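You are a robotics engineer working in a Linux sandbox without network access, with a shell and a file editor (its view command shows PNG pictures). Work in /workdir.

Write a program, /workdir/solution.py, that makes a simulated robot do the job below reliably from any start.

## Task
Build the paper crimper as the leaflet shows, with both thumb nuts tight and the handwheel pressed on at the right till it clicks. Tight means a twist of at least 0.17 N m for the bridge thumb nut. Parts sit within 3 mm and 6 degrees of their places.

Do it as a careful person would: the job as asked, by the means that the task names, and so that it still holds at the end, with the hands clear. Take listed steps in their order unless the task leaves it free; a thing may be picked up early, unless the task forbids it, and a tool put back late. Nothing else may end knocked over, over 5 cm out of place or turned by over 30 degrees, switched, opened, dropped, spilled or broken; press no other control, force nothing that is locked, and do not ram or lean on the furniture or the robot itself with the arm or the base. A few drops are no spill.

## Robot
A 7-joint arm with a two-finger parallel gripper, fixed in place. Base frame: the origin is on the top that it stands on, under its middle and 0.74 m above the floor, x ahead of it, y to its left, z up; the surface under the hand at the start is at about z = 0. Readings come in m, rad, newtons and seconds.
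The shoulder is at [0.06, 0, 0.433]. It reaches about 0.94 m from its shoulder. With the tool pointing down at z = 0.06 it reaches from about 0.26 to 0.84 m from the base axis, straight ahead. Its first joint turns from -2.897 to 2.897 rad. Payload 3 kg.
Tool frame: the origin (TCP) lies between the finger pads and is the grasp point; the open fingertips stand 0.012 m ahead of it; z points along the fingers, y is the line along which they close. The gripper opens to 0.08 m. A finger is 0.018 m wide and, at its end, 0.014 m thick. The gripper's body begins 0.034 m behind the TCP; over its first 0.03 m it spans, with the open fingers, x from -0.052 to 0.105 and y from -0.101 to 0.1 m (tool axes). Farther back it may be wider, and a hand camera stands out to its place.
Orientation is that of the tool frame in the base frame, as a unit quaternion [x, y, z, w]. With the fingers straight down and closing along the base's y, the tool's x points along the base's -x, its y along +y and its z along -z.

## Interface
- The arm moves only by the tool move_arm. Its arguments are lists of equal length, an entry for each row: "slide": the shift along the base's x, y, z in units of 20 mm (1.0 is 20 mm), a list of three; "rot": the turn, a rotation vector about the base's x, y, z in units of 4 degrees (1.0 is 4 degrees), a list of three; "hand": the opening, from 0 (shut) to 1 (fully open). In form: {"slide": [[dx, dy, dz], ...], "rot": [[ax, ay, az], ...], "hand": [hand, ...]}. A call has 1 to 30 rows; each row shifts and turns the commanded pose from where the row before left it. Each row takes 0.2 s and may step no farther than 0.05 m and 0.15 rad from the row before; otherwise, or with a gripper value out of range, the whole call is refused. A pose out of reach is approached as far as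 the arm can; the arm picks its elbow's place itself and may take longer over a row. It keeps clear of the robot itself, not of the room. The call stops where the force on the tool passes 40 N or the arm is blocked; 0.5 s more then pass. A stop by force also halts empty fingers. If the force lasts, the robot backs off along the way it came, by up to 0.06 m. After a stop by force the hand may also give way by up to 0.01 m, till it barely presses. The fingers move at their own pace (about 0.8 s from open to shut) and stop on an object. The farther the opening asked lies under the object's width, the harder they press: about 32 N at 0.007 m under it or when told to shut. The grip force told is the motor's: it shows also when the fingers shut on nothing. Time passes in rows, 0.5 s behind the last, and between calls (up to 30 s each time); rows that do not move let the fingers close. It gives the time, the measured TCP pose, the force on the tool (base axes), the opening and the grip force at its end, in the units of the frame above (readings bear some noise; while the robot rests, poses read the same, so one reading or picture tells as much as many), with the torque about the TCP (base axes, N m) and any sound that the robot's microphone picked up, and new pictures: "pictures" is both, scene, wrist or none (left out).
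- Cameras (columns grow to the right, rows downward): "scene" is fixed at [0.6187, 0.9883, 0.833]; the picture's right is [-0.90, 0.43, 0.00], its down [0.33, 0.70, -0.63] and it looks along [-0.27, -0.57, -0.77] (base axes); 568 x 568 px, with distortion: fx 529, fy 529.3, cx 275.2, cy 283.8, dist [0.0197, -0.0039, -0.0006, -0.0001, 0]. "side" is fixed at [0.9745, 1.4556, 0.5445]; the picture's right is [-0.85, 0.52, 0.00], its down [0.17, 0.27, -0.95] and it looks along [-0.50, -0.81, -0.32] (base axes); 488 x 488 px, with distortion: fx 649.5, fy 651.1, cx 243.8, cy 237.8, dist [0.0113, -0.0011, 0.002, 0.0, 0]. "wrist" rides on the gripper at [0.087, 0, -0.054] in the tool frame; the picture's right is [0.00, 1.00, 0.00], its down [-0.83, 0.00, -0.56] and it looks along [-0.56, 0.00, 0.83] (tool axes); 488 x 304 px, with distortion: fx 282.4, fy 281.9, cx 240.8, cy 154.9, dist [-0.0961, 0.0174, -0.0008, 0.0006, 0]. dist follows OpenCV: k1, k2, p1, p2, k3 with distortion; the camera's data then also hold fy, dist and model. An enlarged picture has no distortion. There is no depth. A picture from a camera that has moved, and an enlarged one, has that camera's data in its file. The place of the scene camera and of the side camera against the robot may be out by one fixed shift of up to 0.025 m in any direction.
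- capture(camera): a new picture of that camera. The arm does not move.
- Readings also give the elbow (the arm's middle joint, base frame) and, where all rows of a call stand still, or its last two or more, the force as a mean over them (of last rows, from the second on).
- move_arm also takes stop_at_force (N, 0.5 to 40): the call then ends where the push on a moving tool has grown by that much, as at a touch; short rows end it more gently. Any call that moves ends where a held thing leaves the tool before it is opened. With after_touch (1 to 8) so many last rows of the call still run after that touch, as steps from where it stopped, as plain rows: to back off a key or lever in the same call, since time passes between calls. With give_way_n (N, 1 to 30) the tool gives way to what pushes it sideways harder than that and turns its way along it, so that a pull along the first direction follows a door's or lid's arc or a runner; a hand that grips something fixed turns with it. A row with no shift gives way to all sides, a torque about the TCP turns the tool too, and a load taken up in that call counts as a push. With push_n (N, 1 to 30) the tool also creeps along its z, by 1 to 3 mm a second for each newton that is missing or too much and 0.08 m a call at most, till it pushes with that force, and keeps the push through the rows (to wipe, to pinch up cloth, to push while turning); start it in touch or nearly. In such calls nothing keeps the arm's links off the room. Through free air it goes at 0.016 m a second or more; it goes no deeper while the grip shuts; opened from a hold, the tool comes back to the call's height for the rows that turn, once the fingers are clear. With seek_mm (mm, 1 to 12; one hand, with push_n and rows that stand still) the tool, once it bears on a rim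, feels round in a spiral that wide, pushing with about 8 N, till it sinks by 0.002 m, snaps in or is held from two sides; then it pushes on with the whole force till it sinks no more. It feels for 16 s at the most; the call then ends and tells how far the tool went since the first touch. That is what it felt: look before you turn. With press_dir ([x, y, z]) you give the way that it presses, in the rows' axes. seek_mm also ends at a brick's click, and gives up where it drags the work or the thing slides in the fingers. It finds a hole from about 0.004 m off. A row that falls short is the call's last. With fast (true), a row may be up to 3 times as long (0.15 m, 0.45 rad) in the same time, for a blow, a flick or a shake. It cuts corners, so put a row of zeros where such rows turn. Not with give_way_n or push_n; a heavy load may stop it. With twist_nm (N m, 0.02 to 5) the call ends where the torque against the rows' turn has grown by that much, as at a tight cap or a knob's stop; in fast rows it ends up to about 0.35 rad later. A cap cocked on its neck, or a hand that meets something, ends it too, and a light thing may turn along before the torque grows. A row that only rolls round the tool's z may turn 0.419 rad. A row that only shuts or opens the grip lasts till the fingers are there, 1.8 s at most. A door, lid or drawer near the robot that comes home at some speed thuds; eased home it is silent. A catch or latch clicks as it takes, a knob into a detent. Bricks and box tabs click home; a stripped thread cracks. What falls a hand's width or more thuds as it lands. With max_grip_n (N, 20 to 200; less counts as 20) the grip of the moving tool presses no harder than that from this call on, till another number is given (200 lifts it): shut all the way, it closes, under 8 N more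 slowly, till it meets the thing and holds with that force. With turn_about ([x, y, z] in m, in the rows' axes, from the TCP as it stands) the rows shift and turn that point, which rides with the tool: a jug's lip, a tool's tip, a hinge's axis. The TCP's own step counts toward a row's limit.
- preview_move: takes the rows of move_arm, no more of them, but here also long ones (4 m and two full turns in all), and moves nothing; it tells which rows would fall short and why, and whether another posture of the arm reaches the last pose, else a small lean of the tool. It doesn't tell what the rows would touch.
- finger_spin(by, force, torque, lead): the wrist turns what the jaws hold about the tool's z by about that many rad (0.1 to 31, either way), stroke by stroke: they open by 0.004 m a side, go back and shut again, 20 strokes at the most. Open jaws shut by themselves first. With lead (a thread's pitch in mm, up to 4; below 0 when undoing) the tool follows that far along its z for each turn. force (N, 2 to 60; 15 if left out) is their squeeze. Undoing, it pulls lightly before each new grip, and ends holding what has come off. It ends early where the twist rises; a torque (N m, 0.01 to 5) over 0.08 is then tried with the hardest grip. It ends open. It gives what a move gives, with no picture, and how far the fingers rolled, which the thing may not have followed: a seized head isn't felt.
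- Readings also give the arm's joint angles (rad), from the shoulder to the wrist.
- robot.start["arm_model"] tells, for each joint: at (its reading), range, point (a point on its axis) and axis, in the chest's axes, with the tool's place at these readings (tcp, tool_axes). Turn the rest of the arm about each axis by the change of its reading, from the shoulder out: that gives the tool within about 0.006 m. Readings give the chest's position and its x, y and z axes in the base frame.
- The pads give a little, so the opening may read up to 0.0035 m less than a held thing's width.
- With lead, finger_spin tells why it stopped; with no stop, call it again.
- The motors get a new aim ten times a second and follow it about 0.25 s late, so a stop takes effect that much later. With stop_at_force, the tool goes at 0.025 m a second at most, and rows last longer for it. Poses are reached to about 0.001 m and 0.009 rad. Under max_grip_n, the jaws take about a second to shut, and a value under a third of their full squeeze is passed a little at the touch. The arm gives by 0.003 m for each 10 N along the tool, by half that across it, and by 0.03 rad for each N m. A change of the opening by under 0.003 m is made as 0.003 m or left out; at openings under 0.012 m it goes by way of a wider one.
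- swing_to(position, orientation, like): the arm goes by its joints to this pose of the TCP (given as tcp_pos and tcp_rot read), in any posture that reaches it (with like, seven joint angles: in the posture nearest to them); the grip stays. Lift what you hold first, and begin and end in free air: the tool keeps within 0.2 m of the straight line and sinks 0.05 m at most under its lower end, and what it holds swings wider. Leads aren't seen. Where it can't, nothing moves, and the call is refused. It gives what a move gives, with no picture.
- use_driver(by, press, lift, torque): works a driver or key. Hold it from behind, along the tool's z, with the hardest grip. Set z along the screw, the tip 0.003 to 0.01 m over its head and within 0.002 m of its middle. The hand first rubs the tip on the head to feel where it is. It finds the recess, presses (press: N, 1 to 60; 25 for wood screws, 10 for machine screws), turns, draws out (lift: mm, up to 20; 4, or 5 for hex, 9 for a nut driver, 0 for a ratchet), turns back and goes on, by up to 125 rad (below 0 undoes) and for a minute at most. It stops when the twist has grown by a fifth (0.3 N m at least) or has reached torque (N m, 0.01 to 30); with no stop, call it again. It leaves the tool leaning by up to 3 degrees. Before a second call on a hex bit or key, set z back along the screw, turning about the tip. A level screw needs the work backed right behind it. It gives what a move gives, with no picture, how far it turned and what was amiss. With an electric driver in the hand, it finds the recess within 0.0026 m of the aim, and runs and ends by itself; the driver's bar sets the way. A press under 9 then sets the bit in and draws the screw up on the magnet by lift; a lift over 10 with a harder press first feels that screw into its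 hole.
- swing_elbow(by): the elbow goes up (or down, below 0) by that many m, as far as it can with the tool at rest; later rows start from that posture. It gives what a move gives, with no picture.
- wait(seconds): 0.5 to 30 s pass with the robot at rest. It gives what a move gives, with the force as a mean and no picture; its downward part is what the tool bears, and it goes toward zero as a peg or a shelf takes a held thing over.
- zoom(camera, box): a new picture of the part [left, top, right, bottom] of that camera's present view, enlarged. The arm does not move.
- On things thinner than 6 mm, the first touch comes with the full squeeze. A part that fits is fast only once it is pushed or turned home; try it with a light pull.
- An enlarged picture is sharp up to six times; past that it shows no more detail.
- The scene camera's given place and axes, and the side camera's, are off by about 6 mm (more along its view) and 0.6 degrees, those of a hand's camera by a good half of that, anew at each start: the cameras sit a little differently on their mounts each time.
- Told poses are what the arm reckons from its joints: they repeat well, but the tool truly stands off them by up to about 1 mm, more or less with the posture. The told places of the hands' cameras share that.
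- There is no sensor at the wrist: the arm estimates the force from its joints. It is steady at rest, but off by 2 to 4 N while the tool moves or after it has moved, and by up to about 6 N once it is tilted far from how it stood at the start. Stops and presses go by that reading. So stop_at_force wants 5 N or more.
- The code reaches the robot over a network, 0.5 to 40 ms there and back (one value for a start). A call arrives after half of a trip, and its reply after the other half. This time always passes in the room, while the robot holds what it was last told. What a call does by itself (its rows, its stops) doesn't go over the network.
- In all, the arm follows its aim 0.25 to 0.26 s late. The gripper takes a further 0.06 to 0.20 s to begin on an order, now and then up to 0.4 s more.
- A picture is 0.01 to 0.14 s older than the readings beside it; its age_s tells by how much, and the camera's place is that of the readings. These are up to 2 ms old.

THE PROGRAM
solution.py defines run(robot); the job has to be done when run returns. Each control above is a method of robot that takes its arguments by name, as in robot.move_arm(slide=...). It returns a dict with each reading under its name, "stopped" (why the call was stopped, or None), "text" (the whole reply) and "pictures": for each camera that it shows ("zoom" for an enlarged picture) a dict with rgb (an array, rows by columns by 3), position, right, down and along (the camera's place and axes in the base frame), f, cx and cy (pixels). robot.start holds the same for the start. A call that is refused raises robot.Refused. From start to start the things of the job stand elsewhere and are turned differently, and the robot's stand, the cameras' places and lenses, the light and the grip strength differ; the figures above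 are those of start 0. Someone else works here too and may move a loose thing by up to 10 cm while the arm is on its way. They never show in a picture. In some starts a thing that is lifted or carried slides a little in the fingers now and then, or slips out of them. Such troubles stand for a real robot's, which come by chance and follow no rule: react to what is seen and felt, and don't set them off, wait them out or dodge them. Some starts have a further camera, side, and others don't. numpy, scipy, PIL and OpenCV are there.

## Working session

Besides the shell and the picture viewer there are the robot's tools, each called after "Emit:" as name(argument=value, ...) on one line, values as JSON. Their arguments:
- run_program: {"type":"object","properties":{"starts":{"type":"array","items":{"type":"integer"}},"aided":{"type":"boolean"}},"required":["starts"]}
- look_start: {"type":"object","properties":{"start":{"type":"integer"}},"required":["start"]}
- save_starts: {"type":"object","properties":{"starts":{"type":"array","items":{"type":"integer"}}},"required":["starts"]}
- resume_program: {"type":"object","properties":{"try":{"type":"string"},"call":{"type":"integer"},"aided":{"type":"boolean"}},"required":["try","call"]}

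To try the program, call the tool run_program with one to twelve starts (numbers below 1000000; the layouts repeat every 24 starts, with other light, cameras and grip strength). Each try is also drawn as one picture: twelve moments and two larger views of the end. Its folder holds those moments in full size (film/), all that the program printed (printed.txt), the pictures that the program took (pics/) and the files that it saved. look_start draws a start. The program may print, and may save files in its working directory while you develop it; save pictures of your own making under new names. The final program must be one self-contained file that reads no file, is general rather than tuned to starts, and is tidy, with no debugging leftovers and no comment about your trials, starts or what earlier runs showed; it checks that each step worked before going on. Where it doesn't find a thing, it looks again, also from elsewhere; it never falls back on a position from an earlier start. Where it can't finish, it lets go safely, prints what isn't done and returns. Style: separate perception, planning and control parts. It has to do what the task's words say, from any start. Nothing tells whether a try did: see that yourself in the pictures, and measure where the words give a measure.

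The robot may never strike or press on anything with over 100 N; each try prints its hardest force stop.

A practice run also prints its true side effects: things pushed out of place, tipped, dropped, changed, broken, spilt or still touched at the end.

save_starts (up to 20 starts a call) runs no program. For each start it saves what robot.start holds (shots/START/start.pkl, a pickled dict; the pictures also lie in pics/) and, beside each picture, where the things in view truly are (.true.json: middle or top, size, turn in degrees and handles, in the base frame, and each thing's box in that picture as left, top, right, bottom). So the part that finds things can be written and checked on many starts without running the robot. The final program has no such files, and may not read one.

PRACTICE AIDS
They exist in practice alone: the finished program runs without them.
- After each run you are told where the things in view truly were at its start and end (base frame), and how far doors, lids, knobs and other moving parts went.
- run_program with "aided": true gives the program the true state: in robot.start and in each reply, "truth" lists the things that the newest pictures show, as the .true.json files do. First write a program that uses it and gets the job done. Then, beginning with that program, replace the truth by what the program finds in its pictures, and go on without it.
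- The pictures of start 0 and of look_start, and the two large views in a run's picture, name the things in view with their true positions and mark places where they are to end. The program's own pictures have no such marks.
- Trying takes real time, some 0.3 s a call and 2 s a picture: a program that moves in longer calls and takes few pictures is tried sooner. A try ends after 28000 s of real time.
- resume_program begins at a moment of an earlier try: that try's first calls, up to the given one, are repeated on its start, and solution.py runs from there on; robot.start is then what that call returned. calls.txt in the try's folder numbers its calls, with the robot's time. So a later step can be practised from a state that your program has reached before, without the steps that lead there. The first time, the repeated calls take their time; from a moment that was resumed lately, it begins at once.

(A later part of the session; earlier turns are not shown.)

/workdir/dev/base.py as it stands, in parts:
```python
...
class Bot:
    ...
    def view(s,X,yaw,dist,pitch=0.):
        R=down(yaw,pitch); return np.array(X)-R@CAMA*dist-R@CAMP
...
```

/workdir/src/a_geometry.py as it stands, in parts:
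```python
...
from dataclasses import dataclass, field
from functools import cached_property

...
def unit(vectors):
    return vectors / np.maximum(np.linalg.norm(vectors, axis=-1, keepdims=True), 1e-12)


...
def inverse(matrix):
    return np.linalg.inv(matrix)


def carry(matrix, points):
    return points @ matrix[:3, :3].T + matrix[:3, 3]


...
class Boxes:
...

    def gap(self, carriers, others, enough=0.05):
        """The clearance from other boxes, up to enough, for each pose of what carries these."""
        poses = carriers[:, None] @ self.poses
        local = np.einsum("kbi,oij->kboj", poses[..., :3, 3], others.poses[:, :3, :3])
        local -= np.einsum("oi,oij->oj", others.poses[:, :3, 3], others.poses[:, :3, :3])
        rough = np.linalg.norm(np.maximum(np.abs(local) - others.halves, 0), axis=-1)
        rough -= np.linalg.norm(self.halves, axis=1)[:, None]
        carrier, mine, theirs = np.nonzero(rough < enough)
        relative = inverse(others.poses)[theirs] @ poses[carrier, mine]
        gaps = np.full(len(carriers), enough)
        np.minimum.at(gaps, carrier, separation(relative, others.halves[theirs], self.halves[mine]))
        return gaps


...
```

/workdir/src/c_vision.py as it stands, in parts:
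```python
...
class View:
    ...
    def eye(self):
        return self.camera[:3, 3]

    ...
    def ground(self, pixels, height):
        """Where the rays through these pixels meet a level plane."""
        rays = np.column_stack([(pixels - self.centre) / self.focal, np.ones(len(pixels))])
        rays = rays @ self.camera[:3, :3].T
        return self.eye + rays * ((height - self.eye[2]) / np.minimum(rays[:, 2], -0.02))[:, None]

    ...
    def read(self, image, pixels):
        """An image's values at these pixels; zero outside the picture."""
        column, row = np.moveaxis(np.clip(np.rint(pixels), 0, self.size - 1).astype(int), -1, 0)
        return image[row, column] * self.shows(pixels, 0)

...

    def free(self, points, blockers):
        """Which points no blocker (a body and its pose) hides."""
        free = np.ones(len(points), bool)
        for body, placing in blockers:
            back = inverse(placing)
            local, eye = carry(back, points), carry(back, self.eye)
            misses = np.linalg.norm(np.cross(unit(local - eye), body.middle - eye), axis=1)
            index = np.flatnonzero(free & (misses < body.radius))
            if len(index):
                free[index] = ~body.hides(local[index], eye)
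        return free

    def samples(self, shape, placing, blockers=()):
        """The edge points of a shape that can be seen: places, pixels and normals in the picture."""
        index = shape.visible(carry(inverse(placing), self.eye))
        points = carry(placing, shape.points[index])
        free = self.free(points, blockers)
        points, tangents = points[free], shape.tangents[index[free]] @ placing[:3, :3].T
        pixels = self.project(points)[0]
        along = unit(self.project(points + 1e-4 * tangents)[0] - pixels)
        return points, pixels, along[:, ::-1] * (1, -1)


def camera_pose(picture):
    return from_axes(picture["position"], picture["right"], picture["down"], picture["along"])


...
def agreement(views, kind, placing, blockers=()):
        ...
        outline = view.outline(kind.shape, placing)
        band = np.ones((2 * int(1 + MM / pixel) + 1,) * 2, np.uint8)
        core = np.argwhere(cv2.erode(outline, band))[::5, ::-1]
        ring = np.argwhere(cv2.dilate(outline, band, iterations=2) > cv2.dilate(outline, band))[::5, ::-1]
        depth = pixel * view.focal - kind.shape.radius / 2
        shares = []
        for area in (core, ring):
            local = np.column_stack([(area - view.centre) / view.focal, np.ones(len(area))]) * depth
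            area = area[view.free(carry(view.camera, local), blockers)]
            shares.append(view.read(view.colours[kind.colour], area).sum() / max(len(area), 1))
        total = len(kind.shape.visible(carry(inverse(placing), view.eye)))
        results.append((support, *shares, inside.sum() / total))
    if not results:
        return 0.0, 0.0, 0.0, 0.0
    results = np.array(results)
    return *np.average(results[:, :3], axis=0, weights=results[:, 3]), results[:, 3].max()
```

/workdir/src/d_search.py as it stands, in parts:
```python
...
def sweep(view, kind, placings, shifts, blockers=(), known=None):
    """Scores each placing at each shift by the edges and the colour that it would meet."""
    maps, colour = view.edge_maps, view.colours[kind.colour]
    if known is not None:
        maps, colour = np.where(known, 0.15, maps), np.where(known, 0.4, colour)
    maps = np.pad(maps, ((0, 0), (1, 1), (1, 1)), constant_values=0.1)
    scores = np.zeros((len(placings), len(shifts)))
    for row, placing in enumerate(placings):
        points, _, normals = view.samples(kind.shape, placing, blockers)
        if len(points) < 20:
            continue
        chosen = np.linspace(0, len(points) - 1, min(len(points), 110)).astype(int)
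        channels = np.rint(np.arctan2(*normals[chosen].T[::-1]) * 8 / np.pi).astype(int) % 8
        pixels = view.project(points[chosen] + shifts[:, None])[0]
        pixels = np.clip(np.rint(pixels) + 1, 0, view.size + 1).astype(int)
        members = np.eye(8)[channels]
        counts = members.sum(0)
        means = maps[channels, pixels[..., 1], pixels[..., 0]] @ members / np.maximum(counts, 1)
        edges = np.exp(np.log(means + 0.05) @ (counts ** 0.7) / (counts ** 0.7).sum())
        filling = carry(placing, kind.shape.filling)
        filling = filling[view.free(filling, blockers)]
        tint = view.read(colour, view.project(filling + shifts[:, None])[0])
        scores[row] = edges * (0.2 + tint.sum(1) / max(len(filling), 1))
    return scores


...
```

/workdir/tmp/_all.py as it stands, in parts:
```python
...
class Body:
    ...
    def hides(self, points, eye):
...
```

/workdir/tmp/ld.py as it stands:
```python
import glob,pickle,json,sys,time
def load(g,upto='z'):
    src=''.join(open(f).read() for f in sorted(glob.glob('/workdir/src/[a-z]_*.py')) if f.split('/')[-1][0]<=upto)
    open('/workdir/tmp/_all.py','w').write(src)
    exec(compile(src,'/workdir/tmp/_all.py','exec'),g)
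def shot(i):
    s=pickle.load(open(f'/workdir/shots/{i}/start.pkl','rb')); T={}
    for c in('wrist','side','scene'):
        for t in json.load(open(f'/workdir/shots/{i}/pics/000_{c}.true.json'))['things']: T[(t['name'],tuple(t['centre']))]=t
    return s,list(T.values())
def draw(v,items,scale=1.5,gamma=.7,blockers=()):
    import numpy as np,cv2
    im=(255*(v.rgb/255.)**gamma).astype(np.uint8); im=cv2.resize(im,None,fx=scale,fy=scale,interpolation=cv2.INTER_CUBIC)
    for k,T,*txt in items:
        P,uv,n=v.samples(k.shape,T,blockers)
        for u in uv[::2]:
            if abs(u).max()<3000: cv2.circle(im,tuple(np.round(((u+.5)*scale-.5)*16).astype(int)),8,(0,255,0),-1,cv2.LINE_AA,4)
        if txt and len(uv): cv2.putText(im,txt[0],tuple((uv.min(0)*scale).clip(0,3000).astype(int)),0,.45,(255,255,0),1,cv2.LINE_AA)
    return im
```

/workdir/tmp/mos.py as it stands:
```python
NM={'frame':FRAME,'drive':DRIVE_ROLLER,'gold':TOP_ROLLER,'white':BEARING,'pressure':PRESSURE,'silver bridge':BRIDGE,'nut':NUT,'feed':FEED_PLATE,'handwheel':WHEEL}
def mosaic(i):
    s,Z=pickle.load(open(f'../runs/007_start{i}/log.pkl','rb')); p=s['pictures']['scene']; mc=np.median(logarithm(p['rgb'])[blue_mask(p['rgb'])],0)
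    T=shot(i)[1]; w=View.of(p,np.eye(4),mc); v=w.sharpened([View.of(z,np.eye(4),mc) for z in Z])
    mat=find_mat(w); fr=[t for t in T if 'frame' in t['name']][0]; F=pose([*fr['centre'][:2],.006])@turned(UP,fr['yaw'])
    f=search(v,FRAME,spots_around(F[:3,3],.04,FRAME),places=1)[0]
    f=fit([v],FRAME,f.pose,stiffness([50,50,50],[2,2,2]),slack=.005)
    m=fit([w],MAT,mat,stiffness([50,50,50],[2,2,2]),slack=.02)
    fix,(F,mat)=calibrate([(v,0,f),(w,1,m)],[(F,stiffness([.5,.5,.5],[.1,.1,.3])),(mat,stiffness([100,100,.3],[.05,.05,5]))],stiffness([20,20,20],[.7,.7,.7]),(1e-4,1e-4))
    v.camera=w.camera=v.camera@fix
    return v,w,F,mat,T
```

View /workdir/tmp/a.png

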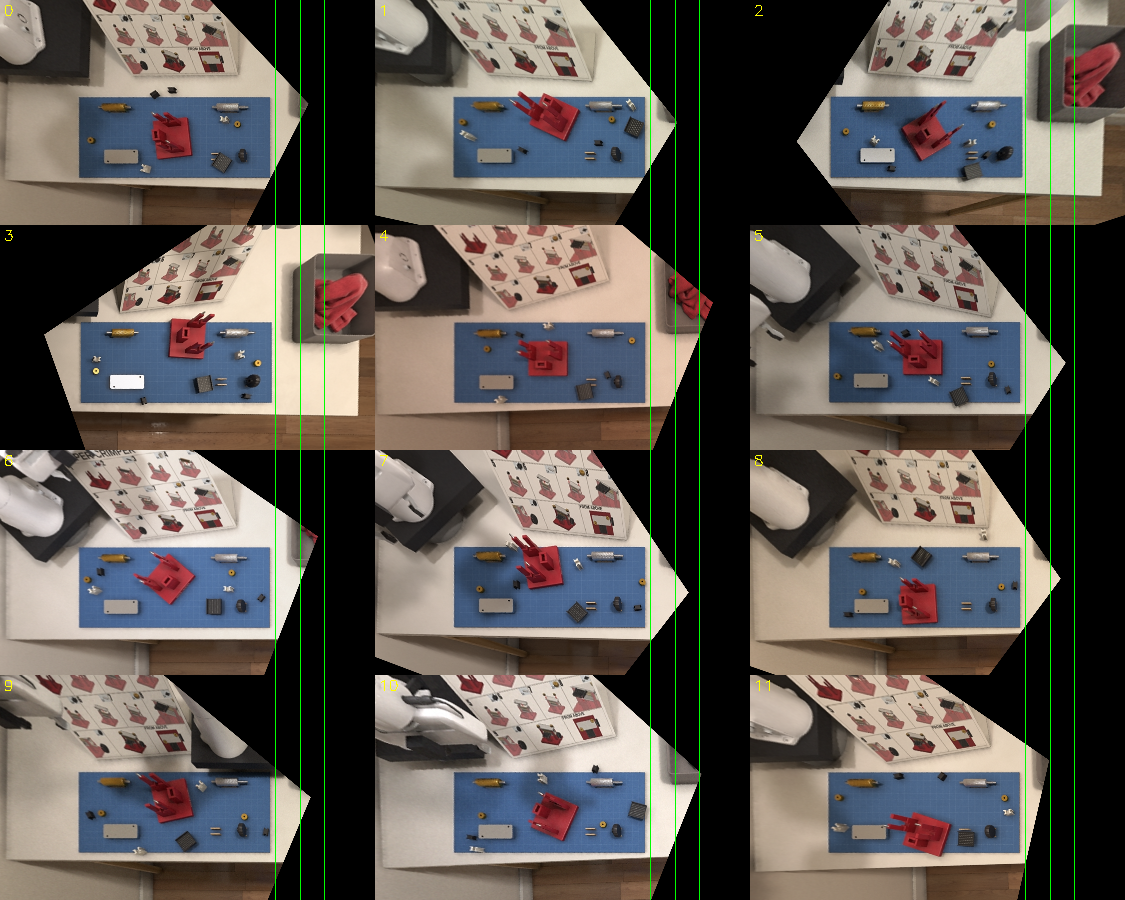

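```bash
cd /workdir/tmp; cat > t4.py <<'E'
from ld import *; load(globals())
exec(open('mos.py').read())
v,w,F,mat,T=mosaic(0)
print(w.ground(np.array([[420,120.],[443,122]]),.102))
E
python t4.py
cd /workdir/src
python - <<'E'
import re
s=open('a_geometry.py').read()
s=s.replace("from functools import cached_property","from functools import cache, cached_property")
s=s.replace('''    def gap(self, carriers, others, enough=0.05):
        """The clearance from other boxes, up to enough, for each pose of what carries these."""
        poses = carriers[:, None] @ self.poses
        local = np.einsum("kbi,oij->kboj", poses[..., :3, 3], others.poses[:, :3, :3])
        local -= np.einsum("oi,oij->oj", others.poses[:, :3, 3], others.poses[:, :3, :3])
        rough = np.linalg.norm(np.maximum(np.abs(local) - others.halves, 0), axis=-1)
        rough -= np.linalg.norm(self.halves, axis=1)[:, None]
        carrier, mine, theirs = np.nonzero(rough < enough)
''','''    def distances(self, points):
        """How far each point is from each box."""
        axes = self.poses[:, :3, :3]
        local = np.tensordot(points, axes, (-1, 1)) - np.einsum("oi,oij->oj", self.poses[:, :3, 3], axes)
        return np.linalg.norm(np.maximum(np.abs(local) - self.halves, 0), axis=-1)

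    def gap(self, carriers, others, enough):
        """The clearance from other boxes, up to enough, for each pose of what carries these."""
        poses = carriers[:, None] @ self.poses
        rough = others.distances(poses[..., :3, 3]) - np.linalg.norm(self.halves, axis=1)[:, None]
        carrier, mine, theirs = np.nonzero(rough < enough)
''')
open('a_geometry.py','w').write(s)
s=open('c_vision.py').read()
old=s[s.index('    def free(self, points, blockers):'):s.index('    def samples(self')]
s=s.replace(old,'')
s=s.replace('''def camera_pose(picture):''','''def unhidden(points, eye, blockers):
    """Which points no blocker (a body and its pose) hides from the eye."""
    free = np.ones(len(points), bool)
    for body, placing in blockers:
        back = inverse(placing)
        local, origin = carry(back, points), carry(back, eye)
        misses = np.linalg.norm(np.cross(unit(local - origin), body.middle - origin), axis=1)
        index = np.flatnonzero(free & (misses < body.radius))
        if len(index):
            free[index] = ~body.hides(local[index], origin)
    return free


def camera_pose(picture):''')
s=s.replace('self.free(points, blockers)','unhidden(points, self.eye, blockers)').replace('view.free(carry(view.camera, local), blockers)','unhidden(carry(view.camera, local), view.eye, blockers)')
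open('c_vision.py','w').write(s)
s=open('d_search.py').read()
s=s.replace('view.free(filling, blockers)','unhidden(filling, view.eye, blockers)')
open('d_search.py','w').write(s)
E
grep -n "\.free(" *.py; cat ../runs/003_start5/calls.txt | head -20; python - <<'E'
import pickle
L=pickle.load(open('/workdir/runs/003_start5/log.pkl','rb'))
for l in L[1:6]: print(l['tag'],repr(l['text'][:900]))
E
```

```text
[[-0.15958059  0.14942098  0.102     ]
 [-0.20424766  0.1793247   0.102     ]]
1 0.1 s zoom
2 0.1 s zoom
3 2.9 s move_arm
4 2.9 s zoom
5 5.4 s move_arm
6 5.5 s zoom
7 8.4 s move_arm
8 8.4 s zoom
9 11.5 s move_arm
10 14.4 s move_arm
11 14.5 s zoom
12 16.2 s move_arm
13 16.3 s zoom
14 19.8 s move_arm
15 19.9 s zoom
16 22.8 s move_arm
17 22.9 s zoom
18 23.6 s move_arm
19 27.4 s move_arm
20 30.9 s move_arm
hand '3.51 times; it has an f, cx and cy of its own'
hand '2.88 times; it has an f, cx and cy of its own'
 "time_s: 2.9\ntcp_pos: [0.5297, 0.1648, 0.2404]\ntcp_rot: [-0.363, 0.883, -0.114, -0.274]\nft_force: [-1.8, -2.7, -1.1]\nft_torque: [0.23, -0.18, -0.24]\ngripper_width: 0.0801\ngrasp_force: 0.1\njoint angles: [0.56, 0.445, -0.155, 1.951, -0.154, 1.318, -0.298]\nelbow: [0.245, 0.1001, 0.683]\njoints allow a turn about the tool's z of: [3.142, -3.491]\nchest position: [-0.0, -0.0001, 0.4329]\nchest axes: [[1.0, 0.0, 0.0], [0.0, 1.0, 0.0], [0.0, 0.0, 1.0]]"
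frame '1.43 times; it has an f, cx and cy of its own'
 "time_s: 5.4\ntcp_pos: [0.4541, 0.091, 0.2333]\ntcp_rot: [-0.385, 0.923, -0.001, 0.001]\nft_force: [-0.1, -1.8, -1.5]\nft_torque: [0.23, -0.08, -0.15]\ngripper_width: 0.0801\ngrasp_force: 0.1\njoint angles: [0.433, -0.021, -0.208, 2.716, -0.016, 0.443, -0.552]\nelbow: [0.1339, 0.016, 0.7508]\njoints allow a turn about the tool's z of: [2.618, -2.967]\nchest position: [-0.0, -0.0001, 0.4329]\nchest axes: [[1.0, 0.0, 0.0], [0.0, 1.0, 0.0], [0.0, 0.0, 1.0]]"
```

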